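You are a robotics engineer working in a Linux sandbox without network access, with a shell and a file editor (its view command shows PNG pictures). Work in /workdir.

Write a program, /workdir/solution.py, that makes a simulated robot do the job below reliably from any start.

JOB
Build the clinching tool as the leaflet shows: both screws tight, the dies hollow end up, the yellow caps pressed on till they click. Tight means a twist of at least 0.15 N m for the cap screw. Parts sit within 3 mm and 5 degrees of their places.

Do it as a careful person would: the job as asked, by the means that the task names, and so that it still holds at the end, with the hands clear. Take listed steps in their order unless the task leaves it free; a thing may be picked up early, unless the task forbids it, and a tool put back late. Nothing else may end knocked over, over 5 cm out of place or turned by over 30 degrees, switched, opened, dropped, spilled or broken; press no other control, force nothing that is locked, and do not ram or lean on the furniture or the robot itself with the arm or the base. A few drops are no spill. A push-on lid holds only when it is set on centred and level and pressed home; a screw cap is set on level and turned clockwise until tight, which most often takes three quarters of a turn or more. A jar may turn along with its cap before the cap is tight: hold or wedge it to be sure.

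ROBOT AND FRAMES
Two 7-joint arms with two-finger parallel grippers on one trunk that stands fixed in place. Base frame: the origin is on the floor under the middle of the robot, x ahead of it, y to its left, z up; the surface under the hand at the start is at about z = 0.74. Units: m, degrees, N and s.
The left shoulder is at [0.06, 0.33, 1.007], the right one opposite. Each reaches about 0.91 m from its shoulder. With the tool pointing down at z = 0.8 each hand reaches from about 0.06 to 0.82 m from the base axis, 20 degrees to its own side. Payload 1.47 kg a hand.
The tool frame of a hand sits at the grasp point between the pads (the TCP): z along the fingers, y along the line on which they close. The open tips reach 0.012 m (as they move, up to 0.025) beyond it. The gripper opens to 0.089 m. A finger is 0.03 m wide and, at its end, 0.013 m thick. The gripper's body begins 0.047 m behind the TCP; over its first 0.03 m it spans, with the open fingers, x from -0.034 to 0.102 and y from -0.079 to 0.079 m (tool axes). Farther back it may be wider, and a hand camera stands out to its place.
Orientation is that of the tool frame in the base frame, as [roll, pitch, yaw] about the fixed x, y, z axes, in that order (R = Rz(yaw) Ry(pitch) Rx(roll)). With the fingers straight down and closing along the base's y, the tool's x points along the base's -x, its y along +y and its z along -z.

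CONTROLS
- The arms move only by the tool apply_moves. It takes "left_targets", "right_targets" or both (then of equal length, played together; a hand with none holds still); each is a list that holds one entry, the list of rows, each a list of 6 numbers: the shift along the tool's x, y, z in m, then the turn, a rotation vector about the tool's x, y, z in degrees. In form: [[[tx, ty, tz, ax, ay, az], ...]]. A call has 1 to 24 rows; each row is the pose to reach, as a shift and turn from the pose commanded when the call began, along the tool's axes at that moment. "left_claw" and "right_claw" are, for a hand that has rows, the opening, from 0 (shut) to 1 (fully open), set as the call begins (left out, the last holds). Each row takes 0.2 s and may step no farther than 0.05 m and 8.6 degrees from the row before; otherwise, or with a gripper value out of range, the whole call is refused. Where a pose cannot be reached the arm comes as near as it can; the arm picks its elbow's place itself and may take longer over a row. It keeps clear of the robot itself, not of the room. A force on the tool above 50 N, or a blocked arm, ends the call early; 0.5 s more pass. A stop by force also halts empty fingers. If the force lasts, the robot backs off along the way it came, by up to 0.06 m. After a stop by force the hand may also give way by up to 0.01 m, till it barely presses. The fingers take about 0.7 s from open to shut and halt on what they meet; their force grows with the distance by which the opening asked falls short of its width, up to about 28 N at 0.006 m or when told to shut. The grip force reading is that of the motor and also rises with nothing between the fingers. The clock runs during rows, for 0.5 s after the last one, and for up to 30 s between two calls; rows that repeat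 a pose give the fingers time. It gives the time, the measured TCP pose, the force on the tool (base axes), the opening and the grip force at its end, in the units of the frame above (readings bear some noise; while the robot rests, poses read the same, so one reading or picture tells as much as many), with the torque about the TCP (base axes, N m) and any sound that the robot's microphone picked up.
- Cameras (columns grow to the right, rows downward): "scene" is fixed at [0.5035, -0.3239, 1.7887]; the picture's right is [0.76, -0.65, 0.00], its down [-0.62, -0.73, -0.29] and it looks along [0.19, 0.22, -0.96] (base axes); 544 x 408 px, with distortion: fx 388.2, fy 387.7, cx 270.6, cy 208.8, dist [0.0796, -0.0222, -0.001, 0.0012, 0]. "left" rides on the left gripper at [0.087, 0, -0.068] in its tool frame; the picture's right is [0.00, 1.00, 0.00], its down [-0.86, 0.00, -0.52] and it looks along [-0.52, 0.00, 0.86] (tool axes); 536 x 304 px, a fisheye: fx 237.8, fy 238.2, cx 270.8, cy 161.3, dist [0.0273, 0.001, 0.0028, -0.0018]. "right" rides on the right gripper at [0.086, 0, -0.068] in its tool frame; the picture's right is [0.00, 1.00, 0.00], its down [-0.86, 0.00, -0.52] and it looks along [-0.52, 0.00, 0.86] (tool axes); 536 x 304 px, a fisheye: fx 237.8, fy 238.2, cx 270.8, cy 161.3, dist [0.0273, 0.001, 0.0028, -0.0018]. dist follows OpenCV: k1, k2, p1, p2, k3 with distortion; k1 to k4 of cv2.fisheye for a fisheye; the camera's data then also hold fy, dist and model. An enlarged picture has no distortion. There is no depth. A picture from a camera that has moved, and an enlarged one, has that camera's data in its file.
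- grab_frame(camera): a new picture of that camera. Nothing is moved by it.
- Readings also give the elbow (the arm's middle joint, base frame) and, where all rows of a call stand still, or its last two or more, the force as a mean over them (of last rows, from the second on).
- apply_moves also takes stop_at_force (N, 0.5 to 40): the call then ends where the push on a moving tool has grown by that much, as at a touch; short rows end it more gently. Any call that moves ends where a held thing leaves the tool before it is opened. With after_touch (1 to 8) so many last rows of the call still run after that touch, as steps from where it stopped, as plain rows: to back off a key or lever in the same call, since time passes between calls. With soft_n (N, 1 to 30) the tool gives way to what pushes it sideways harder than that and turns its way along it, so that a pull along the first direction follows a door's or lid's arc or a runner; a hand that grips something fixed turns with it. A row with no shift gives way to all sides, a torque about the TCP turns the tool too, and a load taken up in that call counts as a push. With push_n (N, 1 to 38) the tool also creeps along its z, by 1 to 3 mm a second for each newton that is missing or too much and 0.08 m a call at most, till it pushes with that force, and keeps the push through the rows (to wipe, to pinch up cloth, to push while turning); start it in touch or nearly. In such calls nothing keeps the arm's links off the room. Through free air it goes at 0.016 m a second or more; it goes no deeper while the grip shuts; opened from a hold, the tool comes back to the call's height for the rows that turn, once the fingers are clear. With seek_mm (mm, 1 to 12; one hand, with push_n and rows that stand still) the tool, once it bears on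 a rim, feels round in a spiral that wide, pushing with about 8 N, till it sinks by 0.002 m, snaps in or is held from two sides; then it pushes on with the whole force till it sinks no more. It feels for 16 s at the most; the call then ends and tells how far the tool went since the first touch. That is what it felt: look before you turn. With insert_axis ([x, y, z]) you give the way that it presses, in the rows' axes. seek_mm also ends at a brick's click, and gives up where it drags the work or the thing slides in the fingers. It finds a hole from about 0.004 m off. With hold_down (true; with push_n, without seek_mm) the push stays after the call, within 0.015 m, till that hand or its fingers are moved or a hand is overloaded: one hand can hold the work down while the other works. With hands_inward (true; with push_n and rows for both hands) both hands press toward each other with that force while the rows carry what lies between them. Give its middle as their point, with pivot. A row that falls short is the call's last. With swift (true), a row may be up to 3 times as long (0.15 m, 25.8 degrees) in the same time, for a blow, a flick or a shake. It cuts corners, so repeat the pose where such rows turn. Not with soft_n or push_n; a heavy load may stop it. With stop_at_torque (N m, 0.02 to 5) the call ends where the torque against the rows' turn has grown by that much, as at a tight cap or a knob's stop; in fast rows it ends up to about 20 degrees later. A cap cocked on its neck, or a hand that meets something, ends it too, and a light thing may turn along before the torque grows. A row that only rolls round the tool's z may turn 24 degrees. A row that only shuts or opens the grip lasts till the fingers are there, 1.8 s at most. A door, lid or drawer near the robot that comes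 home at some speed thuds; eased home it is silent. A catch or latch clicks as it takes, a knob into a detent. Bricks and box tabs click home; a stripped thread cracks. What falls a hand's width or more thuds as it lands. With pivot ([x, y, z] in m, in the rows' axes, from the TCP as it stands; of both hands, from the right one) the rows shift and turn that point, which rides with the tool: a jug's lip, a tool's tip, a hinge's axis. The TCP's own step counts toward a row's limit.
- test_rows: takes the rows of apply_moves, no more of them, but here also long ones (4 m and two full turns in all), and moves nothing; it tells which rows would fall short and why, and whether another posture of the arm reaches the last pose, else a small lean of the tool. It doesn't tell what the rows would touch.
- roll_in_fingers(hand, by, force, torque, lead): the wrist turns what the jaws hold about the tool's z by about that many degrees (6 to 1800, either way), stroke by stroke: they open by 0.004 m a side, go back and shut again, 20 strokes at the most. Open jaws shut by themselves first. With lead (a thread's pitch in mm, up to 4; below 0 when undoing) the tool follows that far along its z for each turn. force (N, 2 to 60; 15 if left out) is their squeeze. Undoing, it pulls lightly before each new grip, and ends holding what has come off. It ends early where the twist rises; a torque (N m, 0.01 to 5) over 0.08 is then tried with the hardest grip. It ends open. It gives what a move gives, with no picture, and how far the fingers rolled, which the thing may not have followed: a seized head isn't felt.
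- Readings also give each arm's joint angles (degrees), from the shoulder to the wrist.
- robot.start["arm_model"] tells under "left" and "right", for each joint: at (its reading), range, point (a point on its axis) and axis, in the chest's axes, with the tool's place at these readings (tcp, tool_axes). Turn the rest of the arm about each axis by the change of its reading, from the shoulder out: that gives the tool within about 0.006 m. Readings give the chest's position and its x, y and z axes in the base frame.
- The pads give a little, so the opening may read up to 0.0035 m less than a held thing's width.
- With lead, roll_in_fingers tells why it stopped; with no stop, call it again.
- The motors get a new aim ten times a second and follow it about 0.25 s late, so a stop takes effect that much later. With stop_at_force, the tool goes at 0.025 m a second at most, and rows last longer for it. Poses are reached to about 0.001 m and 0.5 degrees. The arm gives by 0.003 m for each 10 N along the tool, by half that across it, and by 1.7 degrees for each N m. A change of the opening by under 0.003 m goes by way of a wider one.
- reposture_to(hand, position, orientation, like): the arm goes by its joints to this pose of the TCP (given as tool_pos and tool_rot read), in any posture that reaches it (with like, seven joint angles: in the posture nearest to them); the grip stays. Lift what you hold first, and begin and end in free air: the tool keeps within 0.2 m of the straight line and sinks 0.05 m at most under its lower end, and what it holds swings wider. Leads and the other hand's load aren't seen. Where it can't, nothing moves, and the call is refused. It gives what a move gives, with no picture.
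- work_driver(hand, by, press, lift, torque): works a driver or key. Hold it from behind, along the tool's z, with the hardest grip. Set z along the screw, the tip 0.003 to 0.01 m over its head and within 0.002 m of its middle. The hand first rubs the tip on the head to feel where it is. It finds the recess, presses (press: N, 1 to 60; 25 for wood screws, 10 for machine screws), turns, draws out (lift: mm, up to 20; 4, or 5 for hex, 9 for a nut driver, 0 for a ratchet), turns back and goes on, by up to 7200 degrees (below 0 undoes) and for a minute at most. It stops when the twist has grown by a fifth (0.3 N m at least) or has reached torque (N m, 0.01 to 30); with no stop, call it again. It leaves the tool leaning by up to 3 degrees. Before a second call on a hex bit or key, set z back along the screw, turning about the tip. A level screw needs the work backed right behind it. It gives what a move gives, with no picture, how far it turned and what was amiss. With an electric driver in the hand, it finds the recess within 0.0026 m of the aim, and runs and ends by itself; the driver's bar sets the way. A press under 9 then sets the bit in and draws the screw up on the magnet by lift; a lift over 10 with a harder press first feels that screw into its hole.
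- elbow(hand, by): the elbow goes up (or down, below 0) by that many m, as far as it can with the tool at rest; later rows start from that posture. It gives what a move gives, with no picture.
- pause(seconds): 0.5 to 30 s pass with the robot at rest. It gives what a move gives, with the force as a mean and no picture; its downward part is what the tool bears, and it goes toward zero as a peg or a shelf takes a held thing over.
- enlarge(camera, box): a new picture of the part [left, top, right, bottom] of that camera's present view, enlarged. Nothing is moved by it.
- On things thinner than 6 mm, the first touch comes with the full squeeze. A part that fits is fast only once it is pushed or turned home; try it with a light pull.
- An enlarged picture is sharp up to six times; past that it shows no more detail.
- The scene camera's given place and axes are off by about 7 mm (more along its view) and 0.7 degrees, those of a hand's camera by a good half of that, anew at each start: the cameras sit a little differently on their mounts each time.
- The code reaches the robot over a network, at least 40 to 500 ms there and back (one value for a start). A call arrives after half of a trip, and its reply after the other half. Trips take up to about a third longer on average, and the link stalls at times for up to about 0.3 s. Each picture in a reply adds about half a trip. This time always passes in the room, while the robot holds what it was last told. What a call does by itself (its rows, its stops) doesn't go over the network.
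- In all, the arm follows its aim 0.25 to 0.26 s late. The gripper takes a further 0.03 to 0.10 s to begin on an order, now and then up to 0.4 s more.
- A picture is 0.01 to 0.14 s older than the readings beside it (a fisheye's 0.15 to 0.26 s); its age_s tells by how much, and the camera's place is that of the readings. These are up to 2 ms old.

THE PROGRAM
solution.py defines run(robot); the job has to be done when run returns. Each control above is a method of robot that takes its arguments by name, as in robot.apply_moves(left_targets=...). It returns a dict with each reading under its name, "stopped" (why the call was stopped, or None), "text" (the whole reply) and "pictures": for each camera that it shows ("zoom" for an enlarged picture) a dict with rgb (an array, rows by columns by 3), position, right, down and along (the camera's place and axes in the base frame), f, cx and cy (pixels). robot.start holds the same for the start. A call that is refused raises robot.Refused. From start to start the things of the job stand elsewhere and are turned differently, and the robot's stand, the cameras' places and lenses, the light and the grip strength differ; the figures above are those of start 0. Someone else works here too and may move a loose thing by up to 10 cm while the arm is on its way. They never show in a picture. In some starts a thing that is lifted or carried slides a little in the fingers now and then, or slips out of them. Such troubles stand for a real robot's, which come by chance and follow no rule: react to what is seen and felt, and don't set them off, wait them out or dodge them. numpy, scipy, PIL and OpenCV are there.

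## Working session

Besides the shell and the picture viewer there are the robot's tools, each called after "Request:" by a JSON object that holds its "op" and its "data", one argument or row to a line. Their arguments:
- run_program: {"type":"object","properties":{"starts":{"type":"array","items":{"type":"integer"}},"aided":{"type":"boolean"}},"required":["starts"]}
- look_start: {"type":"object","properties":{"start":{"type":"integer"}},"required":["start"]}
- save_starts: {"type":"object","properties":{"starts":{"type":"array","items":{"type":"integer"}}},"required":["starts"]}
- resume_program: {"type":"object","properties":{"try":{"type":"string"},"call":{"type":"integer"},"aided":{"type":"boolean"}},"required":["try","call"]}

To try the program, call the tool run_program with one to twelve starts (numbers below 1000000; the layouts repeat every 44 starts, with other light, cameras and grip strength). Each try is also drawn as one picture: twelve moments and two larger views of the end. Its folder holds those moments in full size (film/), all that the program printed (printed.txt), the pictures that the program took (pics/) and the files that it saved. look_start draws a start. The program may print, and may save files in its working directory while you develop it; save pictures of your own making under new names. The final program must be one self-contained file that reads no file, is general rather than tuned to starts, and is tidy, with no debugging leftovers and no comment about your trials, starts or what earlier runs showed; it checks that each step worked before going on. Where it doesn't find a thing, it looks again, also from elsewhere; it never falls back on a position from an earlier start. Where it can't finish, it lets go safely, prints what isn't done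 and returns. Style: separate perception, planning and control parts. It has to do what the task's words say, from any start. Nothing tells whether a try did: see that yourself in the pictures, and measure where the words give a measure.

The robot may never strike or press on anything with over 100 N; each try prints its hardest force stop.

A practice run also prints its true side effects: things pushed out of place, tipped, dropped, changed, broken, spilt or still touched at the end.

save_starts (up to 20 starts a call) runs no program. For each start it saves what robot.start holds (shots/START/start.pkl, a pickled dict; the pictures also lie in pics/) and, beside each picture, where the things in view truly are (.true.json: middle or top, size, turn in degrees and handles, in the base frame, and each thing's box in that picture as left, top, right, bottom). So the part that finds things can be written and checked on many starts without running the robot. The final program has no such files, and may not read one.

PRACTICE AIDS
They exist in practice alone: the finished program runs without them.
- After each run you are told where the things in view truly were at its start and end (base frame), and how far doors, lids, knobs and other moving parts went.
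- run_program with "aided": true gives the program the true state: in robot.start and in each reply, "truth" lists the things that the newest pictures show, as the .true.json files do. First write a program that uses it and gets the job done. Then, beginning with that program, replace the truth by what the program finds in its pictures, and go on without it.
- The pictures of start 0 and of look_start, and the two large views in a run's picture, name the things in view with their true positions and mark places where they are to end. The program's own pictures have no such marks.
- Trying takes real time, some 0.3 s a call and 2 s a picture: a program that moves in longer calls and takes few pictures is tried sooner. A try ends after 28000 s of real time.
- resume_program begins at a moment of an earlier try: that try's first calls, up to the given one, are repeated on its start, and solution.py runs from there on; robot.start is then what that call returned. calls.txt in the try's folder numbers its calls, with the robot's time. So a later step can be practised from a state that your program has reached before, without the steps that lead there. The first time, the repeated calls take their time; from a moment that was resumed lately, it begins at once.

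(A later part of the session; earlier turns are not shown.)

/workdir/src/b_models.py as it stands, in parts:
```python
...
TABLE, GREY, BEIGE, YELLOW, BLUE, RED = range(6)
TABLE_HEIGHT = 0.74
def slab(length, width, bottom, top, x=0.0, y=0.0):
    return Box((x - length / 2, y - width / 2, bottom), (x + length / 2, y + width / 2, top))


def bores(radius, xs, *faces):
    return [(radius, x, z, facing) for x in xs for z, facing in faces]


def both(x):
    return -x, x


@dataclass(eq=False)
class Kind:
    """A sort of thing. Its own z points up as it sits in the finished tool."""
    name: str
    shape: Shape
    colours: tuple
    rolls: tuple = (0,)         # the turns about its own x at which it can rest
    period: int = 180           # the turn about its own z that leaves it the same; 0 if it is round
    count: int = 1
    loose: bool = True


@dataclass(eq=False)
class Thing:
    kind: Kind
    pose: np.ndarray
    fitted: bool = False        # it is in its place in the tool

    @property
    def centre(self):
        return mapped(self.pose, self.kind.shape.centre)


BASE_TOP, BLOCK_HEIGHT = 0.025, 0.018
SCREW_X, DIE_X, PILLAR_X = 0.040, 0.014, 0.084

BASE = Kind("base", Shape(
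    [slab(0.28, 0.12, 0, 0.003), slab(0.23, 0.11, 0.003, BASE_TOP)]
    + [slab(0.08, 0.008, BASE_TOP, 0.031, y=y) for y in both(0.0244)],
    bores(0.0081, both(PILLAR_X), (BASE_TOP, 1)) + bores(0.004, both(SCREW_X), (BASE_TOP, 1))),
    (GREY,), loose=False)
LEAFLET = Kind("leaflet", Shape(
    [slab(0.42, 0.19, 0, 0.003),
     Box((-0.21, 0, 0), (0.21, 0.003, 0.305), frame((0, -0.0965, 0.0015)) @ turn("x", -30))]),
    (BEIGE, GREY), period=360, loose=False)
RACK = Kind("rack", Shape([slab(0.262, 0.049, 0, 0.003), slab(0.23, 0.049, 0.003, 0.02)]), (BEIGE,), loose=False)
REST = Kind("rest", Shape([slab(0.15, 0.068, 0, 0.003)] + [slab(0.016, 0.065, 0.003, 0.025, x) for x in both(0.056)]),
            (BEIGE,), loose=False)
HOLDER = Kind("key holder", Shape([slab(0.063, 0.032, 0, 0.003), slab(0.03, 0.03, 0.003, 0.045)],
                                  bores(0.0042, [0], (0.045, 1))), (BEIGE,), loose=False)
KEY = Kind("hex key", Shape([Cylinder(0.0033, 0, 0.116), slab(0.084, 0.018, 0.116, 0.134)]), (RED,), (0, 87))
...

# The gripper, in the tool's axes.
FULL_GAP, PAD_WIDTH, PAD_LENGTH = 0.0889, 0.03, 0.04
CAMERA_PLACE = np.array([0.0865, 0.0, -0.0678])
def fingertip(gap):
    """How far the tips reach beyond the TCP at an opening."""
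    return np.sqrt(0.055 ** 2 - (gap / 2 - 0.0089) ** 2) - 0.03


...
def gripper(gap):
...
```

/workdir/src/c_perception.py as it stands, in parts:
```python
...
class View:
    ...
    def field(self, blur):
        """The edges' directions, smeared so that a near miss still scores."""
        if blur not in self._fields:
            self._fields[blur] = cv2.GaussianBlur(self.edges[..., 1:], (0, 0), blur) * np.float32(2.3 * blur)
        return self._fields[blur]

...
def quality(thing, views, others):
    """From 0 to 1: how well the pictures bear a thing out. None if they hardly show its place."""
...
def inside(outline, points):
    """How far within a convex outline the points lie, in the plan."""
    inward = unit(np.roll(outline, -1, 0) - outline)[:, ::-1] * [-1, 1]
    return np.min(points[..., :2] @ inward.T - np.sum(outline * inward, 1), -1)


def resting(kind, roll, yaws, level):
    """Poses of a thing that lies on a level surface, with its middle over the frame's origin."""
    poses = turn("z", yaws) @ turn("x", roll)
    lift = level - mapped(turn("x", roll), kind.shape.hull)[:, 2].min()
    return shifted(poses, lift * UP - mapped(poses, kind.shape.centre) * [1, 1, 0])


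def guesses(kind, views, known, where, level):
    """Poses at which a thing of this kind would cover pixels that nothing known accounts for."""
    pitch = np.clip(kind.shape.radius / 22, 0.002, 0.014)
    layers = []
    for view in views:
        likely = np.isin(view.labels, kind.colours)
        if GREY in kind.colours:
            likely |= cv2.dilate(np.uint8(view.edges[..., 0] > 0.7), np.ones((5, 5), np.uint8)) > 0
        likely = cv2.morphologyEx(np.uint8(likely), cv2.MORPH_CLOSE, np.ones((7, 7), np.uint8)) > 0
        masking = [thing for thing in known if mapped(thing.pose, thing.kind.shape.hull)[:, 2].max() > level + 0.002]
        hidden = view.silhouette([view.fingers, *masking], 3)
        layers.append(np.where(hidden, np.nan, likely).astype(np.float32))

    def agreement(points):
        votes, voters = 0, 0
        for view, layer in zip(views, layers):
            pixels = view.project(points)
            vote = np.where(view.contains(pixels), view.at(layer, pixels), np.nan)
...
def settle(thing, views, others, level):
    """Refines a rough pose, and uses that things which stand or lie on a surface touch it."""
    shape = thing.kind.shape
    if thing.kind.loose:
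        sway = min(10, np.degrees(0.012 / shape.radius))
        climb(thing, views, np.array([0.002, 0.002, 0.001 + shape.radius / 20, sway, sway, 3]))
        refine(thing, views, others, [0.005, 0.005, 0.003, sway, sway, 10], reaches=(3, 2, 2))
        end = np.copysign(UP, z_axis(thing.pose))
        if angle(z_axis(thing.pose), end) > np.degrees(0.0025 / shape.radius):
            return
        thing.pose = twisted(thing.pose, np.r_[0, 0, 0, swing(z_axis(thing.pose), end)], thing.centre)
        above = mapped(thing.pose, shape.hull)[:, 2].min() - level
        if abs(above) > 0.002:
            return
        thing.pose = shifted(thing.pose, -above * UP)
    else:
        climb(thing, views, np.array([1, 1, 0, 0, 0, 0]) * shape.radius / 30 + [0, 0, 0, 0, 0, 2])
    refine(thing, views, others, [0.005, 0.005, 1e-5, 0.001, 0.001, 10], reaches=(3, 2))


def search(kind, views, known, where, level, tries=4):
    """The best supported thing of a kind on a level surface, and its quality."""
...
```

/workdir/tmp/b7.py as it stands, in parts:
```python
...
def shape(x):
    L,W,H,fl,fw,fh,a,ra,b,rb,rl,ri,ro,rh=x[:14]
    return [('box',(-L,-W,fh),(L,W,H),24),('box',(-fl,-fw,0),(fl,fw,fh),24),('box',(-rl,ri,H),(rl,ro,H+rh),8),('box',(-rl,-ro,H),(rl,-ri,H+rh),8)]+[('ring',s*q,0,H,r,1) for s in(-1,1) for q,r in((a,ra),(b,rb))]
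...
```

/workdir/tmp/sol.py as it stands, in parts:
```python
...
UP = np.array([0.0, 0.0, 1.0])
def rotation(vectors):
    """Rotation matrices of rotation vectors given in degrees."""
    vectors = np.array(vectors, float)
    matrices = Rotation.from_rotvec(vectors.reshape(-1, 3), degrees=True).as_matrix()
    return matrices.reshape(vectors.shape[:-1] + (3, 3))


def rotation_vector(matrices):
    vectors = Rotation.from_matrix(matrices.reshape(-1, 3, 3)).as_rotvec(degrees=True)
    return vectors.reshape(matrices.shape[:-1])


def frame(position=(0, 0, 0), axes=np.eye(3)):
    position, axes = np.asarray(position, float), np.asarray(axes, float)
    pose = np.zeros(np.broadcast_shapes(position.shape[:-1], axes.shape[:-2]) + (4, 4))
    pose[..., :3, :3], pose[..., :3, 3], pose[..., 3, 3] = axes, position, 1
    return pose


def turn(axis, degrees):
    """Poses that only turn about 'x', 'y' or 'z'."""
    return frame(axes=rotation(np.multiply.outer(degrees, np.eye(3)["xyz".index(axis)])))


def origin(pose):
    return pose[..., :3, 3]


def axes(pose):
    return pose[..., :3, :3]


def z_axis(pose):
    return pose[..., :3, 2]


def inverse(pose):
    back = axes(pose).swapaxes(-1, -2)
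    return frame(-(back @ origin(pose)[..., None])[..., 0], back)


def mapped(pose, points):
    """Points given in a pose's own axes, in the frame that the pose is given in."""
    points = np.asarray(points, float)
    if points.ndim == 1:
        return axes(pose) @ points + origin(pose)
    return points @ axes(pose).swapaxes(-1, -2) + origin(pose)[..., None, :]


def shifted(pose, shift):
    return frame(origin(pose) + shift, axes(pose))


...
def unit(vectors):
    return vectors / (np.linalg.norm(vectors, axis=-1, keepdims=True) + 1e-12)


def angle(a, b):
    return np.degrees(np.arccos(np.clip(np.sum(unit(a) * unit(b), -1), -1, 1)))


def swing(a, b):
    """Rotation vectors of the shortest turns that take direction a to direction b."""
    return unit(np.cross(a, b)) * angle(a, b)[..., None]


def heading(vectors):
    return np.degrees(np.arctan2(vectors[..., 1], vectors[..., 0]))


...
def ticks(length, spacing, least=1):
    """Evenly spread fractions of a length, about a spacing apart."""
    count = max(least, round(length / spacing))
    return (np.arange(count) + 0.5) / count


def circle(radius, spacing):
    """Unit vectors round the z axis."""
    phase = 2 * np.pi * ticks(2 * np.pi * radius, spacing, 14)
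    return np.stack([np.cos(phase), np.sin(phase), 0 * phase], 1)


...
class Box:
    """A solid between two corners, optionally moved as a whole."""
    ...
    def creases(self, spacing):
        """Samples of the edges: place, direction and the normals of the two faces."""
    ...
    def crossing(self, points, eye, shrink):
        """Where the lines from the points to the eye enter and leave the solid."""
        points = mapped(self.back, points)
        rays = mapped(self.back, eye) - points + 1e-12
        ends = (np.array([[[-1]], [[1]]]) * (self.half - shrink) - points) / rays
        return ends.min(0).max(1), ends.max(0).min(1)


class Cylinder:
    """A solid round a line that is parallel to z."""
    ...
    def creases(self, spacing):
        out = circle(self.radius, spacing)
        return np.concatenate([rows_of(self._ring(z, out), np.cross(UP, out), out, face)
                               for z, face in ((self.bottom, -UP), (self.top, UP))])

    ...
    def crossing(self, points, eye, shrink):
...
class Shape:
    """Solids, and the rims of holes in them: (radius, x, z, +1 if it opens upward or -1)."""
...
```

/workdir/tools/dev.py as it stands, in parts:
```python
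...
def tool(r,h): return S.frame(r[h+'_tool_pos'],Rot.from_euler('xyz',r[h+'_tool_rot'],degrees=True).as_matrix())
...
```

View /workdir/tmp/a.png

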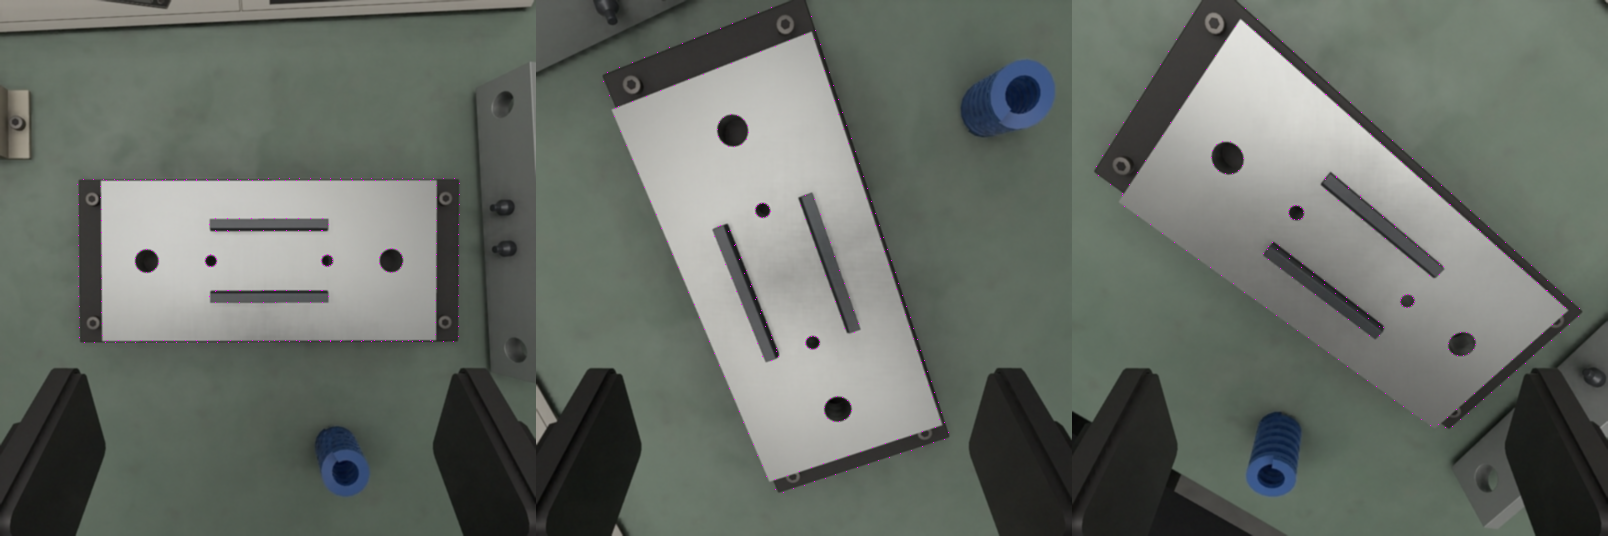

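```bash
cd /workdir; python3 - <<'E'
s=open('src/b_models.py').read()
a=s.index('@dataclass(eq=False)\nclass Kind'); b=s.index('# The gripper, in the tool')
new='''@dataclass(eq=False)
class Hold:
    """A stretch along the z of any of the frames, on which pads that close along its y can bear."""
    width: float
    bottom: float
    top: float
    frames: np.ndarray = field(default_factory=lambda: frame()[None])
    flat: bool = False


@dataclass(eq=False)
class Kind:
    """A sort of thing. Its own z points up as it sits in the finished tool."""
    name: str
    shape: Shape
    colours: tuple
    period: int = 180           # the turn about its own z that leaves it the same; 0 if it is round
    count: int = 1
    deck: Box = None            # the solid on whose top other things may come to lie
    rolls: tuple = (0,)         # the turns about its own x at which it can rest
    stages: tuple = ()          # and those at which it may be set down for a new grip
    holds: tuple = ()           # none if it is fixed to the bench
    weight: float = 0.0
    balance: float = 0.0        # the height of its centre of gravity


@dataclass(eq=False)
class Thing:
    kind: Kind
    pose: np.ndarray
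    fitted: bool = False        # it is in its place in the tool

    @property
    def centre(self):
        return mapped(self.pose, self.kind.shape.centre)

    @property
    def hull(self):
        return mapped(self.pose, self.kind.shape.hull)

    @property
    def loose(self):
        return bool(self.kind.holds) and not self.fitted


BASE_TOP, BLOCK_TOP = 0.025, 0.043
SCREW_X, DIE_X, PILLAR_X = 0.040, 0.014, 0.084
THREAD_PITCH, THREAD_DEPTH, HEAD_HEIGHT = 0.00125, 0.0057, 0.008

BASE_SLAB, BLOCK_SLAB, PLATE_SLAB = slab(0.23, 0.11, 0.003, BASE_TOP), slab(0.108, 0.04, 0, 0.018), slab(0.208, 0.044, 0, 0.016)
RACK_SLAB = slab(0.23, 0.049, 0.003, 0.02)

BASE = Kind("base", Shape(
    [slab(0.28, 0.12, 0, 0.003), BASE_SLAB] + [slab(0.08, 0.008, BASE_TOP, 0.031, y=y) for y in both(0.0244)],
    bores(0.0081, both(PILLAR_X), (BASE_TOP, 1)) + bores(0.004, both(SCREW_X), (BASE_TOP, 1))),
    (GREY,), deck=BASE_SLAB)
LEAFLET = Kind("leaflet", Shape(
    [slab(0.42, 0.19, 0, 0.003),
     Box((-0.21, 0, 0), (0.21, 0.003, 0.305), frame((0, -0.0965, 0.0015)) @ turn("x", -30))]),
    (BEIGE, GREY), period=360)
RACK = Kind("rack", Shape([slab(0.262, 0.049, 0, 0.003), RACK_SLAB]), (BEIGE,), deck=RACK_SLAB)
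REST = Kind("rest", Shape([slab(0.15, 0.068, 0, 0.003)] + [slab(0.016, 0.065, 0.003, 0.025, x) for x in both(0.056)]),
            (BEIGE,))
HOLDER = Kind("key holder", Shape([slab(0.063, 0.032, 0, 0.003), slab(0.03, 0.03, 0.003, 0.045)],
                                  bores(0.0042, [0], (0.045, 1))), (BEIGE,))

KEY = Kind("hex key", Shape([Cylinder(0.0033, 0, 0.116), slab(0.084, 0.018, 0.116, 0.134)]), (RED,),
           rolls=(0, 87), holds=(Hold(0.018, 0.116, 0.134, flat=True), Hold(0.006, 0.05, 0.1, turn("z", [90]))),
           weight=1.0, balance=0.1)
BLOCK = Kind("die block", Shape(
    [BLOCK_SLAB], bores(0.0044, both(SCREW_X), (0, -1), (0.018, 1)) + bores(0.0083, both(DIE_X), (0, -1), (0.018, 1))),
    (GREY,), deck=BLOCK_SLAB, rolls=(0, 90), stages=(0, 45), weight=4.9, balance=0.009,
    holds=(Hold(0.04, 0, 0.018, flat=True), Hold(0.018, -0.02, 0.02, frame(0.009 * UP) @ turn("x", [90, -90]), flat=True)))
SCREW = Kind("cap screw", Shape([Cylinder(0.0038, 0, 0.024), Cylinder(0.0065, 0.024, 0.032)], bores(0.0036, [0], (0.032, 1))),
             (GREY,), 0, 2, rolls=(0, 35, 83, 180), stages=(0, 83), holds=(Hold(0.013, 0.024, 0.032),),
             weight=0.15, balance=0.02)
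DIE = Kind("die", Shape([Cylinder(0.008, 0, 0.03)], bores(0.0045, [0], (0.03, 1))),
           (YELLOW, BEIGE), 0, 2, rolls=(0, 90, 180), stages=(0, 90), holds=(Hold(0.016, 0, 0.03),),
           weight=0.5, balance=0.015)
PILLAR = Kind("pillar", Shape([Cylinder(0.008, 0, 0.02), Cylinder(0.016, 0.02, 0.025), Cylinder(0.008, 0.025, 0.0965),
                               Cylinder(0.005, 0.103, 0.104)]),
              (GREY,), 0, 2, rolls=(0, 96), stages=(0, 96), holds=(Hold(0.016, 0.026, 0.096),),
              weight=2.0, balance=0.045)
SPRING = Kind("spring", Shape([Cylinder(0.0155, 0, 0.044)], bores(0.0086, [0], (0, -1), (0.044, 1))),
              (BLUE,), 0, 2, rolls=(0, 90), stages=(0, 90), holds=(Hold(0.031, 0, 0.044),),
              weight=0.5, balance=0.022)
PLATE = Kind("punch plate", Shape(
    [PLATE_SLAB, Cylinder(0.011, 0.016, 0.046)]
    + [Cylinder(0.0053, -0.006, 0, x) for x in both(DIE_X)] + [Cylinder(0.0025, -0.014, -0.006, x) for x in both(DIE_X)],
    bores(0.0085, both(PILLAR_X), (0, -1), (0.016, 1))),
    (GREY,), deck=PLATE_SLAB, rolls=(0, 36, 90, 111, 180), stages=(36, 150), weight=4.6, balance=0.011,
    holds=(Hold(0.044, 0, 0.016, flat=True), Hold(0.022, 0.016, 0.046, turn("z", np.arange(0, 180, 30)))))
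CAP = Kind("yellow cap", Shape([Cylinder(0.013, 0, 0.0195)], bores(0.008, [0], (0, -1))),
           (YELLOW,), 0, 2, rolls=(0, 90, 180), stages=(0, 90), holds=(Hold(0.026, 0, 0.0195),),
           weight=0.1, balance=0.011)

# Large and plainly coloured things come first, so that they explain their pixels away.
KINDS = RACK, REST, KEY, HOLDER, PLATE, BLOCK, SPRING, PILLAR, CAP, DIE, SCREW


@dataclass(eq=False)
class Step:
    """One picture of the leaflet: where a kind goes, in the axes of the base."""
    kind: Kind
    xs: tuple
    height: float               # of the part's own origin when it has been put in
    entry: float                # how far above that it first meets what guides it
    push: float                 # the force that takes it home
    slack: float = 0.0          # it may be let go this far short, and drops the rest


STEPS = (
    Step(BLOCK, (0,), BASE_TOP, 0.006, 6),
    Step(SCREW, both(SCREW_X), BLOCK_TOP - 0.024 + THREAD_DEPTH, 0.0183, 5, slack=0.013),
    Step(DIE, both(DIE_X), BASE_TOP, 0.018, 12),
    Step(PILLAR, both(PILLAR_X), BASE_TOP - 0.02, 0.02, 12),
    Step(SPRING, both(PILLAR_X), 0.03, 0.079, 5, slack=0.02),
    Step(PLATE, (0,), 0.074, 0.035, 6),
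    Step(CAP, both(PILLAR_X), 0.094, 0.015, 14))


'''
s=s[:a]+new+s[b:]
s=s.replace('(GREY,), loose=False)','(GREY,))')
open('src/b_models.py','w').write(s)
s=open('src/c_perception.py').read()
s=s.replace('if thing.kind.loose:','if thing.kind.holds:').replace('mapped(thing.pose, thing.kind.shape.hull)[:, 2].max()','thing.hull[:, 2].max()').replace('above = mapped(thing.pose, shape.hull)[:, 2].min() - level','above = thing.hull[:, 2].min() - level')
open('src/c_perception.py','w').write(s)
E
cat > src/c_bench.py <<'E'
E
rm src/c_bench.py
cat > src/d_bench.py <<'E'
class Bench:
    """What is known of the things on the bench."""

    SURE, LIKELY = 0.6, 0.36        # qualities

    def __init__(self, outline):
        self.outline, self.things = outline, []

    def all(self, kind):
        return [thing for thing in self.things if thing.kind is kind]

    def others(self, *things):
        return [thing for thing in self.things if thing not in things]

    def surfaces(self):
        """The levels on which things can lie, each with a test of which spots it covers."""
        yield TABLE_HEIGHT, lambda spots: inside(self.outline, spots) > -0.02
        for thing in self.things:
            deck = thing.kind.deck
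            if deck and angle(z_axis(thing.pose), UP) < 3:
                back = inverse(thing.pose @ deck.pose)
                yield (mapped(thing.pose, deck.hull)[:, 2].max(),
                       lambda spots, back=back, half=deck.half: np.all(abs(mapped(back, spots))[..., :2] < half[:2], -1))

    def discover(self, kind, views):
        """Looks in the pictures for one more thing of a kind, and notes it."""
        best, found = self.LIKELY, None
        for level, where in self.surfaces():
            score, thing = search(kind, views, self.things, where, level)
            if score > best:
                best, found = score, thing
            if best > self.SURE or not kind.holds:
                break
        if found:
            self.things.append(found)
        return found

    def complete(self, views, kinds=KINDS):
        """Looks in the pictures for all that is missing."""
        for kind in kinds:
            while len(self.all(kind)) < kind.count and self.discover(kind, views):
                pass

    def track(self, thing, views):
        """Fits a thing anew where it was. False if the newest picture says that it is not there."""
        seen, others = Thing(thing.kind, thing.pose), self.others(thing)
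        levels = [level for level, where in self.surfaces() if where(thing.centre)]
        level = min(levels or [TABLE_HEIGHT], key=lambda level: abs(level - thing.hull[:, 2].min()))
        settle(seen, views, others, level)
        if (quality(seen, views[-1:], others) or 0) < self.LIKELY:
            return False
        thing.pose = seen.pose
        return True

    def review(self, views):
        """Forgets the loose things that the pictures contradict, and looks in them for all that is missing."""
        for thing in [thing for thing in self.things if thing.loose]:
            score = quality(thing, views, self.others(thing))
            if score is not None and score < self.LIKELY and not self.track(thing, views):
                self.things.remove(thing)
        self.complete(views, [kind for kind in KINDS if kind.holds])


E
cat > src/e_planning.py <<'E'
# ======================================================================================
# Planning: where a hand can go, how it takes hold of a thing, and from where it looks
# ======================================================================================

JAW_PLAY = 0.006            # between an open pad and the thing
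STAND_OFF = 0.055           # from here the hand has a last look before it takes a thing
HEADROOM = 0.02
MOST_LEAN, MOST_SPIN = 56, 140


class Relief:
    """The heights of the bench and its things on a grid. What is above it can be lowered straight to there."""

    CELL, CORNER, SIZE = 0.002, np.array([0.0, -1.0]), np.array([700, 1000])

    def __init__(self, things):
        self.things = things
        self.height = np.full(self.SIZE, TABLE_HEIGHT, np.float32)
        self._widened = {}
        for thing in things:
            low, high = self._cells(thing.hull.min(0) - self.CELL), self._cells(thing.hull.max(0) + self.CELL) + 1
            window = self.height[low[0]:high[0], low[1]:high[1]]
            plan = (np.indices(window.shape).reshape(2, -1).T + low) * self.CELL + self.CORNER
            back = inverse(thing.pose)
            floor, sky = mapped(back, np.c_[plan, np.zeros(len(plan))]), mapped(back, thing.centre + 1000 * UP)
            for solid in thing.kind.shape.solids:
                enter, leave = solid.crossing(floor, sky, -0.0002)
                np.maximum(window, np.where(leave > enter, leave * (1000 + thing.centre[2]), 0).reshape(window.shape), out=window)

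    def _cells(self, points):
        return np.clip((points[..., :2] - self.CORNER) / self.CELL + 0.5, 0, self.SIZE - 1).astype(np.int32)

    def lift(self, points, margin):
        """By how much each set of points must rise to clear all that is within a margin beside it."""
        if margin not in self._widened:
            size = 2 * round(margin / self.CELL) + 1
            self._widened[margin] = cv2.dilate(self.height, cv2.getStructuringElement(cv2.MORPH_ELLIPSE, (size, size)))
        cells = self._cells(points)
        return np.max(self._widened[margin][cells[..., 0], cells[..., 1]] - points[..., 2], -1)

    def free_radius(self, spots):
        cells = self._cells(spots)
        distance = cv2.distanceTransform(np.uint8(self.height < TABLE_HEIGHT + 0.001), cv2.DIST_L2, 5)
        return distance[cells[..., 0], cells[..., 1]] * self.CELL


@lru_cache(maxsize=None)
def probes(width):
    """Points on a gripper that is open for a width: on its pads, on its knuckles and on the rest."""
    gap = min(width + 2 * JAW_PLAY, FULL_GAP)
    boxes = gripper(gap)
    pads = np.concatenate([box.creases(0.004)[:, 0] for box in boxes[:2]])
    pads = pads[pads[:, 2] > fingertip(gap) - 0.025] + (fingertip(width) - fingertip(gap)) * UP
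    knuckles, body = (np.concatenate([part(spacing)[:, 0] for box in group for part in (box.creases, box.skin)])
                      for group, spacing in ((boxes[:4], 0.012), (boxes[4:], 0.024)))
    return pads, knuckles[knuckles[:, 2] < fingertip(gap) - 0.02], body


class Reach:
    """What one arm can reach with its elbow up."""

    def __init__(self, shoulder):
        self.shoulder = shoulder
        self.refused = []           # poses of the tool that the robot said it would fall short of

    def wrist(self, tools):
        """Where the wrist joint is, and how far the hand is spun from pointing its camera outward."""
        along = z_axis(tools)
        back = origin(tools) - 0.247 * along
        outward = unit((back - self.shoulder) * [1, 1, 0])
        outward = unit(outward - along * np.sum(outward * along, -1, keepdims=True))
        return back - 0.076 * outward, heading(np.einsum("...i,...ij->...j", outward, axes(tools)))

    def strain(self, tools, rise=0.0):
        """How awkward poses are, also when raised somewhat; infinite where they are out of reach."""
        wrist, spin = self.wrist(tools)
        lean = angle(z_axis(tools), -UP)
        spans = np.stack([np.linalg.norm(wrist + up * UP - self.shoulder, axis=-1) for up in (0, rise)])
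        near, far = spans.min(0), spans.max(0)
        cost = (lean / 30) ** 2 + 0.4 * (spin / 100) ** 2 + (np.maximum(far - 0.59, 0) + np.maximum(0.32 - near, 0)) / 0.04
        possible = (lean < MOST_LEAN) & (abs(spin) < MOST_SPIN) & (near > 0.2) & (far < 0.634)
        for pose in self.refused:
            alike = np.einsum("...ij,ij->...", axes(tools), axes(pose)) > 1 + 2 * np.cos(np.radians(25))
            possible &= ~alike | (np.linalg.norm(origin(tools) - origin(pose), axis=-1) > 0.1)
        return np.where(possible, cost, np.inf)

    def bulk(self, tools, width):
        """Points on the gripper's body and under the wrist."""
        housing = np.concatenate([0.055 * circle(0.055, 0.025) - 0.03 * UP, 0.03 * circle(0.03, 0.025) - 0.06 * UP])
        return np.concatenate([mapped(tools, probes(width)[2]), self.wrist(tools)[0][..., None, :] + housing], -2)

    def course(self, start, end):
        """Poses on an arc round the shoulder, a row apart, that keep the hand's spin within its range."""
        def polar(tool):
            offset = origin(tool) - self.shoulder
            local = axes(turn("z", -heading(offset)) @ tool)
            lean = swing(-UP, local[:, 2])
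            return np.r_[heading(offset), np.hypot(*offset[:2]), tool[2, 3], heading(rotation(-lean) @ local[:, 0]), lean]

        def poses(count):
            values = np.linspace(polar(start), polar(end), count + 1)
            local = frame(values[:, 1:3] @ [[1, 0, 0], [0, 0, 1]], rotation(values[:, 4:])) @ turn("z", values[:, 3])
            return shifted(turn("z", values[:, 0]) @ local @ turn("x", 180), self.shoulder * [1, 1, 0])

        fine = poses(40)
        return poses(max(1, int(np.ceil(40 * rows_needed(fine[:-1], fine[1:]).max()))))

    def flight(self, relief, start, end, width, load=None):
        """A course that keeps above everything. The load is a cloud of points in the tool's axes."""
        poses = self.course(start, end)
        points = [self.bulk(poses, width)] + [mapped(poses, part) for part in (*probes(width)[:2], load) if part is not None]
        points = np.concatenate(points, 1)
        lifts = relief.lift(points, 0.026)
        for thing in relief.things:
            if thing.loose:     # it may have been moved since it was seen
                near = np.linalg.norm((points - thing.centre)[..., :2], axis=-1) < 0.1 + thing.kind.shape.radius / 2
                lifts = np.maximum(lifts, np.max(np.where(near, thing.hull[:, 2].max() - points[..., 2] - 0.01, -1), 1))
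        needed = poses[:, 2, 3] + np.maximum(lifts + HEADROOM, 0)
        poses[:, 2, 3] = np.minimum(np.maximum.accumulate(needed), np.maximum.accumulate(needed[::-1])[::-1])
        return np.concatenate([poses, end[None]])


def rows_needed(start, end, stride=0.042, sweep=7.6):
    turned = np.linalg.norm(rotation_vector(axes(inverse(start) @ end)), axis=-1)
    return np.maximum(np.linalg.norm(origin(end) - origin(start), axis=-1) / stride, turned / sweep)


SIGHT = unit(np.array([-0.37, 0.0, 0.93]))      # the middle of the camera's view past the open fingers


def viewpoints(reach, relief, start, point, distance, direction=-UP, spin=None):
    """Poses for a look at a point, roughly along a direction, with their costs; the best first."""
    spins, tilts, ranges = (a.ravel() for a in np.meshgrid(np.arange(-120, 121, 20), np.arange(-40, 56, 8), [1, 1.2, 1.45]))
    tools = turn("z", heading(point - reach.shoulder) + spins) @ turn("x", 180) @ turn("y", tilts)
    sight = axes(tools) @ SIGHT
    tools = shifted(tools, point - distance * ranges[:, None] * sight - axes(tools) @ CAMERA_PLACE)
    points = np.concatenate([reach.bulk(tools, FULL_GAP), mapped(tools, probes(FULL_GAP)[0])], 1)
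    cost = 0.5 * reach.strain(tools) + angle(sight, direction) / 12 + 4 * (ranges - 1)
    cost += rows_needed(start, tools) / 25 if spin is None else abs(spins - spin) / 25
    cost[relief.lift(points, 0.026) > -HEADROOM] = np.inf
    return [(cost[i], tools[i]) for i in np.argsort(cost) if np.isfinite(cost[i])]


@dataclass
class Grasps:
    """Ways to hold a kind of thing, one per row."""
    tools: np.ndarray           # the tool's pose in the thing's axes
    widths: np.ndarray
    bearings: np.ndarray        # how long a stretch of it lies well within the pads
    levers: np.ndarray          # from the middle of that stretch to the centre of gravity, in the tool's axes

    def __getitem__(self, index):
        return Grasps(self.tools[index], self.widths[index], self.bearings[index], self.levers[index])


@lru_cache(maxsize=None)
def grasps_of(kind):
    found = []
    cloud = kind.shape.cloud[::len(kind.shape.cloud) // 500 + 1].astype(np.float32)
    for hold in kind.holds:
        tip, length = fingertip(hold.width), hold.top - hold.bottom
        heights = hold.bottom + length * ticks(length, max(0.004, length / 7))
        pitch, height, across, depth = (a.ravel() for a in np.meshgrid(
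            np.arange(-170, 181, 10), heights, [-0.011, -0.005, 0, 0.005, 0.011], [0.003, 0.006, 0.0095]))
        tools = frame(np.outer(height, UP)) @ turn("y", pitch) @ turn("x", 180) @ frame(np.c_[-across, 0 * across, depth - tip])
        line = mapped(inverse(tools), np.outer(hold.bottom + length * ticks(length, 0.001), UP))
        within = np.minimum(PAD_WIDTH / 2 - abs(line[..., 0]), PAD_LENGTH / 2 - abs(line[..., 2] - tip + PAD_LENGTH / 2))
        share = np.clip(within / 0.004, 0, 1)
        bearings = share.mean(1) * length * (2 if hold.flat else 1)
        middles = np.sum(share[..., None] * line, 1) / share.sum(1, keepdims=True)
        for base in hold.frames:
            back = inverse(base @ tools)
            x, y, z = np.moveaxis(mapped(back.astype(np.float32), cloud), -1, 0)
            fouled = ((abs(y) > hold.width / 2 + 0.001) & (abs(x) < PAD_WIDTH / 2 + 0.003) & (z < tip + 0.003)) | (z < -0.038)
            keep = ~fouled.any(1) & (bearings > 0.0024)
            levers = mapped(back, kind.balance * UP) - middles
            found.append([(base @ tools)[keep], np.full(keep.sum(), hold.width), bearings[keep], levers[keep]])
    return Grasps(*map(np.concatenate, zip(*found)))


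def twins(kind, pose):
    """The poses in which a thing looks the same and that differ for a hand."""
    if kind.period:
        return pose @ turn("z", np.arange(0, 360, kind.period))
    if abs(z_axis(pose)[2]) > 0.9:
        return pose @ turn("z", np.arange(0, 360, 20))
    return pose @ turn("z", heading(axes(pose).T @ UP) + np.array([0, 180]))


def grasp_costs(reach, relief, kind, grasps, poses, rise, slack=0.0):
    """The cost of each grasp (rows) on a thing in each of some poses (columns); infinite where it won't do."""
    tools = poses @ grasps.tools[:, None]
    cost = reach.strain(tools, rise)
    torque = kind.weight * abs(np.einsum("gi,gpi->gp", np.cross(grasps.levers, [0, 1, 0]), tools[..., 2, :3]))
    cost += (torque / (6 * grasps.bearings[:, None])) ** 2 + 2 * tools[..., 2, 1] ** 2
    for width in np.unique(grasps.widths):
        pads, knuckles, _ = probes(width)
        live = np.nonzero(np.isfinite(cost) & (grasps.widths == width)[:, None])
        lift = relief.lift(mapped(tools[live].astype(np.float32), pads.astype(np.float32)), 0.002)
        cost[live] += np.where(lift < slack - 0.0012, 400 * np.maximum(lift + 0.004, 0), np.inf)
        live = np.nonzero(np.isfinite(cost) & (grasps.widths == width)[:, None])
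        for chunk in zip(*(np.array_split(index, len(index) // 1000 + 1) for index in live)):
            placed = tools[chunk].astype(np.float32)
            fingers, bulk = mapped(placed, knuckles.astype(np.float32)), reach.bulk(placed, width)
            tight = np.maximum(relief.lift(fingers, 0.004), relief.lift(bulk, 0.012)) > slack - 0.004
            close = np.maximum(relief.lift(fingers, 0.012), relief.lift(bulk, 0.026)) > -0.01
            cost[chunk] += np.where(tight, np.inf, 1.0 * close)
    return cost


def holding_costs(grasps):
    """Firm grasps with the thing on the tool's axis cost least."""
    return 0.012 / np.minimum(grasps.bearings, 0.03) + 25 * abs(origin(inverse(grasps.tools))[:, 0] * z_axis(grasps.tools)[:, 2] ** 8)


E
python3 - <<'E'
exec(open('/workdir/tools/dev.py').read())
for k in S.KINDS:
    if k.holds:
        t=time.time(); g=S.grasps_of(k); print(k.name,len(g.widths),round(time.time()-t,2))
print([len(p) for p in S.probes(0.016)])
base=S.Thing(S.BASE,S.frame((0.47,0,0.74))@S.turn('z',90)); lf=S.Thing(S.LEAFLET,S.frame((0.85,0,0.74))@S.turn('z',-90))
t=time.time(); R=S.Relief([base,lf]); print(time.time()-t,R.height.max())
r=S.Reach(np.array([0.06,0.33,1.007]))
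for k in S.KINDS:
    if k.holds:
      for roll in k.rolls:
        g=S.grasps_of(k); pose=S.shifted(S.resting(k,roll,np.array([70]),0.74)[0],np.array([0.5,0.35,0]))
        t=time.time(); c=S.grasp_costs(r,R,k,g,S.twins(k,pose),0.08); c=c+S.holding_costs(g)[:,None]; i,j=np.unravel_index(c.argmin(),c.shape)
        T=S.twins(k,pose)[j]@g.tools[i]
        print(k.name,roll,round(time.time()-t,2),np.isfinite(c).sum(),'best',c.min().round(2),'lean',S.angle(S.z_axis(T),-S.UP).round(),'spin',r.wrist(T)[1].round(),S.origin(T),g.widths[i],g.bearings[i].round(4))
E
```

```text
hex key 3205 0.8
punch plate 4590 0.55
die block 7320 0.14
spring 3780 0.05
pillar 1979 0.08
yellow cap 2700 0.03
die 3780 0.04
cap screw 1080 0.01
[92, 216, 550]
0.015127897262573242 1.0059016
hex key 0 0.19 1570 best 0.58 lean 0.0 spin 67.0 [0.5    0.35   0.8802] 0.018 0.0334
hex key 87 0.02 120 best 0.64 lean 3.0 spin -22.0 [0.5168 0.3439 0.7694] 0.006 0.0201
punch plate 0 0.48 5763 best 0.49 lean 0.0 spin 7.0 [0.5    0.35   0.7984] 0.022 0.0246
punch plate 36 0.42 4621 best 0.98 lean 6.0 spin -21.0 [0.5181 0.3434 0.7922] 0.022 0.0231
punch plate 90 0.04 251 best 1.02 lean 0.0 spin -22.0 [0.5175 0.3436 0.781 ] 0.022 0.0244
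punch plate 111 0.01 72 best 1.61 lean 11.0 spin -20.0 [0.5238 0.3414 0.7735] 0.022 0.0191
punch plate 180 0.07 660 best 0.58 lean 0.0 spin 67.0 [0.5    0.35   0.7899] 0.044 0.032
die block 0 0.05 370 best 0.74 lean 0.0 spin 67.0 [0.5    0.35   0.7691] 0.04 0.0215
die block 90 0.25 2828 best 0.57 lean 0.0 spin 66.0 [0.5038 0.3603 0.7706] 0.018 0.0649
spring 0 1.17 10738 best 0.4 lean 0.0 spin 7.0 [0.5   0.35  0.771] 0.031 0.0353
spring 90 0.08 752 best 0.48 lean 0.0 spin -22.0 [0.5044 0.3484 0.7738] 0.031 0.026
pillar 0 1.16 12323 best 0.4 lean 0.0 spin 7.0 [0.5    0.3501 0.813 ] 0.016 0.036
pillar 96 0.03 279 best 0.5 lean 4.0 spin -24.0 [0.4932 0.3526 0.7717] 0.016 0.0264
yellow cap 0 0.45 3813 best 0.9 lean 0.0 spin 7.0 [0.5   0.35  0.769] 0.026 0.0134
yellow cap 90 0.05 425 best 0.64 lean 0.0 spin -23.0 [0.501  0.3496 0.7718] 0.026 0.0195
yellow cap 180 0.47 3813 best 0.9 lean 0.0 spin 7.0 [0.5   0.35  0.769] 0.026 0.0134
die 0 1.04 8571 best 0.52 lean 0.0 spin 7.0 [0.5    0.35   0.7697] 0.016 0.0233
die 90 0.03 196 best 0.61 lean 0.0 spin -23.0 [0.5  0.35 0.77] 0.016 0.0202
die 180 0.95 8571 best 0.52 lean 0.0 spin 7.0 [0.5    0.35   0.7697] 0.016 0.0233
cap screw 0 0.42 4271 best 1.5 lean 0.0 spin 7.0 [0.5    0.35   0.7849] 0.013 0.008
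cap screw 35 0.04 306 best 1.59 lean 5.0 spin -24.0 [0.4994 0.3502 0.7784] 0.013 0.008
cap screw 83 0.01 37 best 2.05 lean 3.0 spin -22.0 [0.5057 0.3479 0.7691] 0.013 0.0067
cap screw 180 0.05 185 best 4.4 lean 0.0 spin 7.0 [0.5    0.35   0.7679] 0.013 0.003
```

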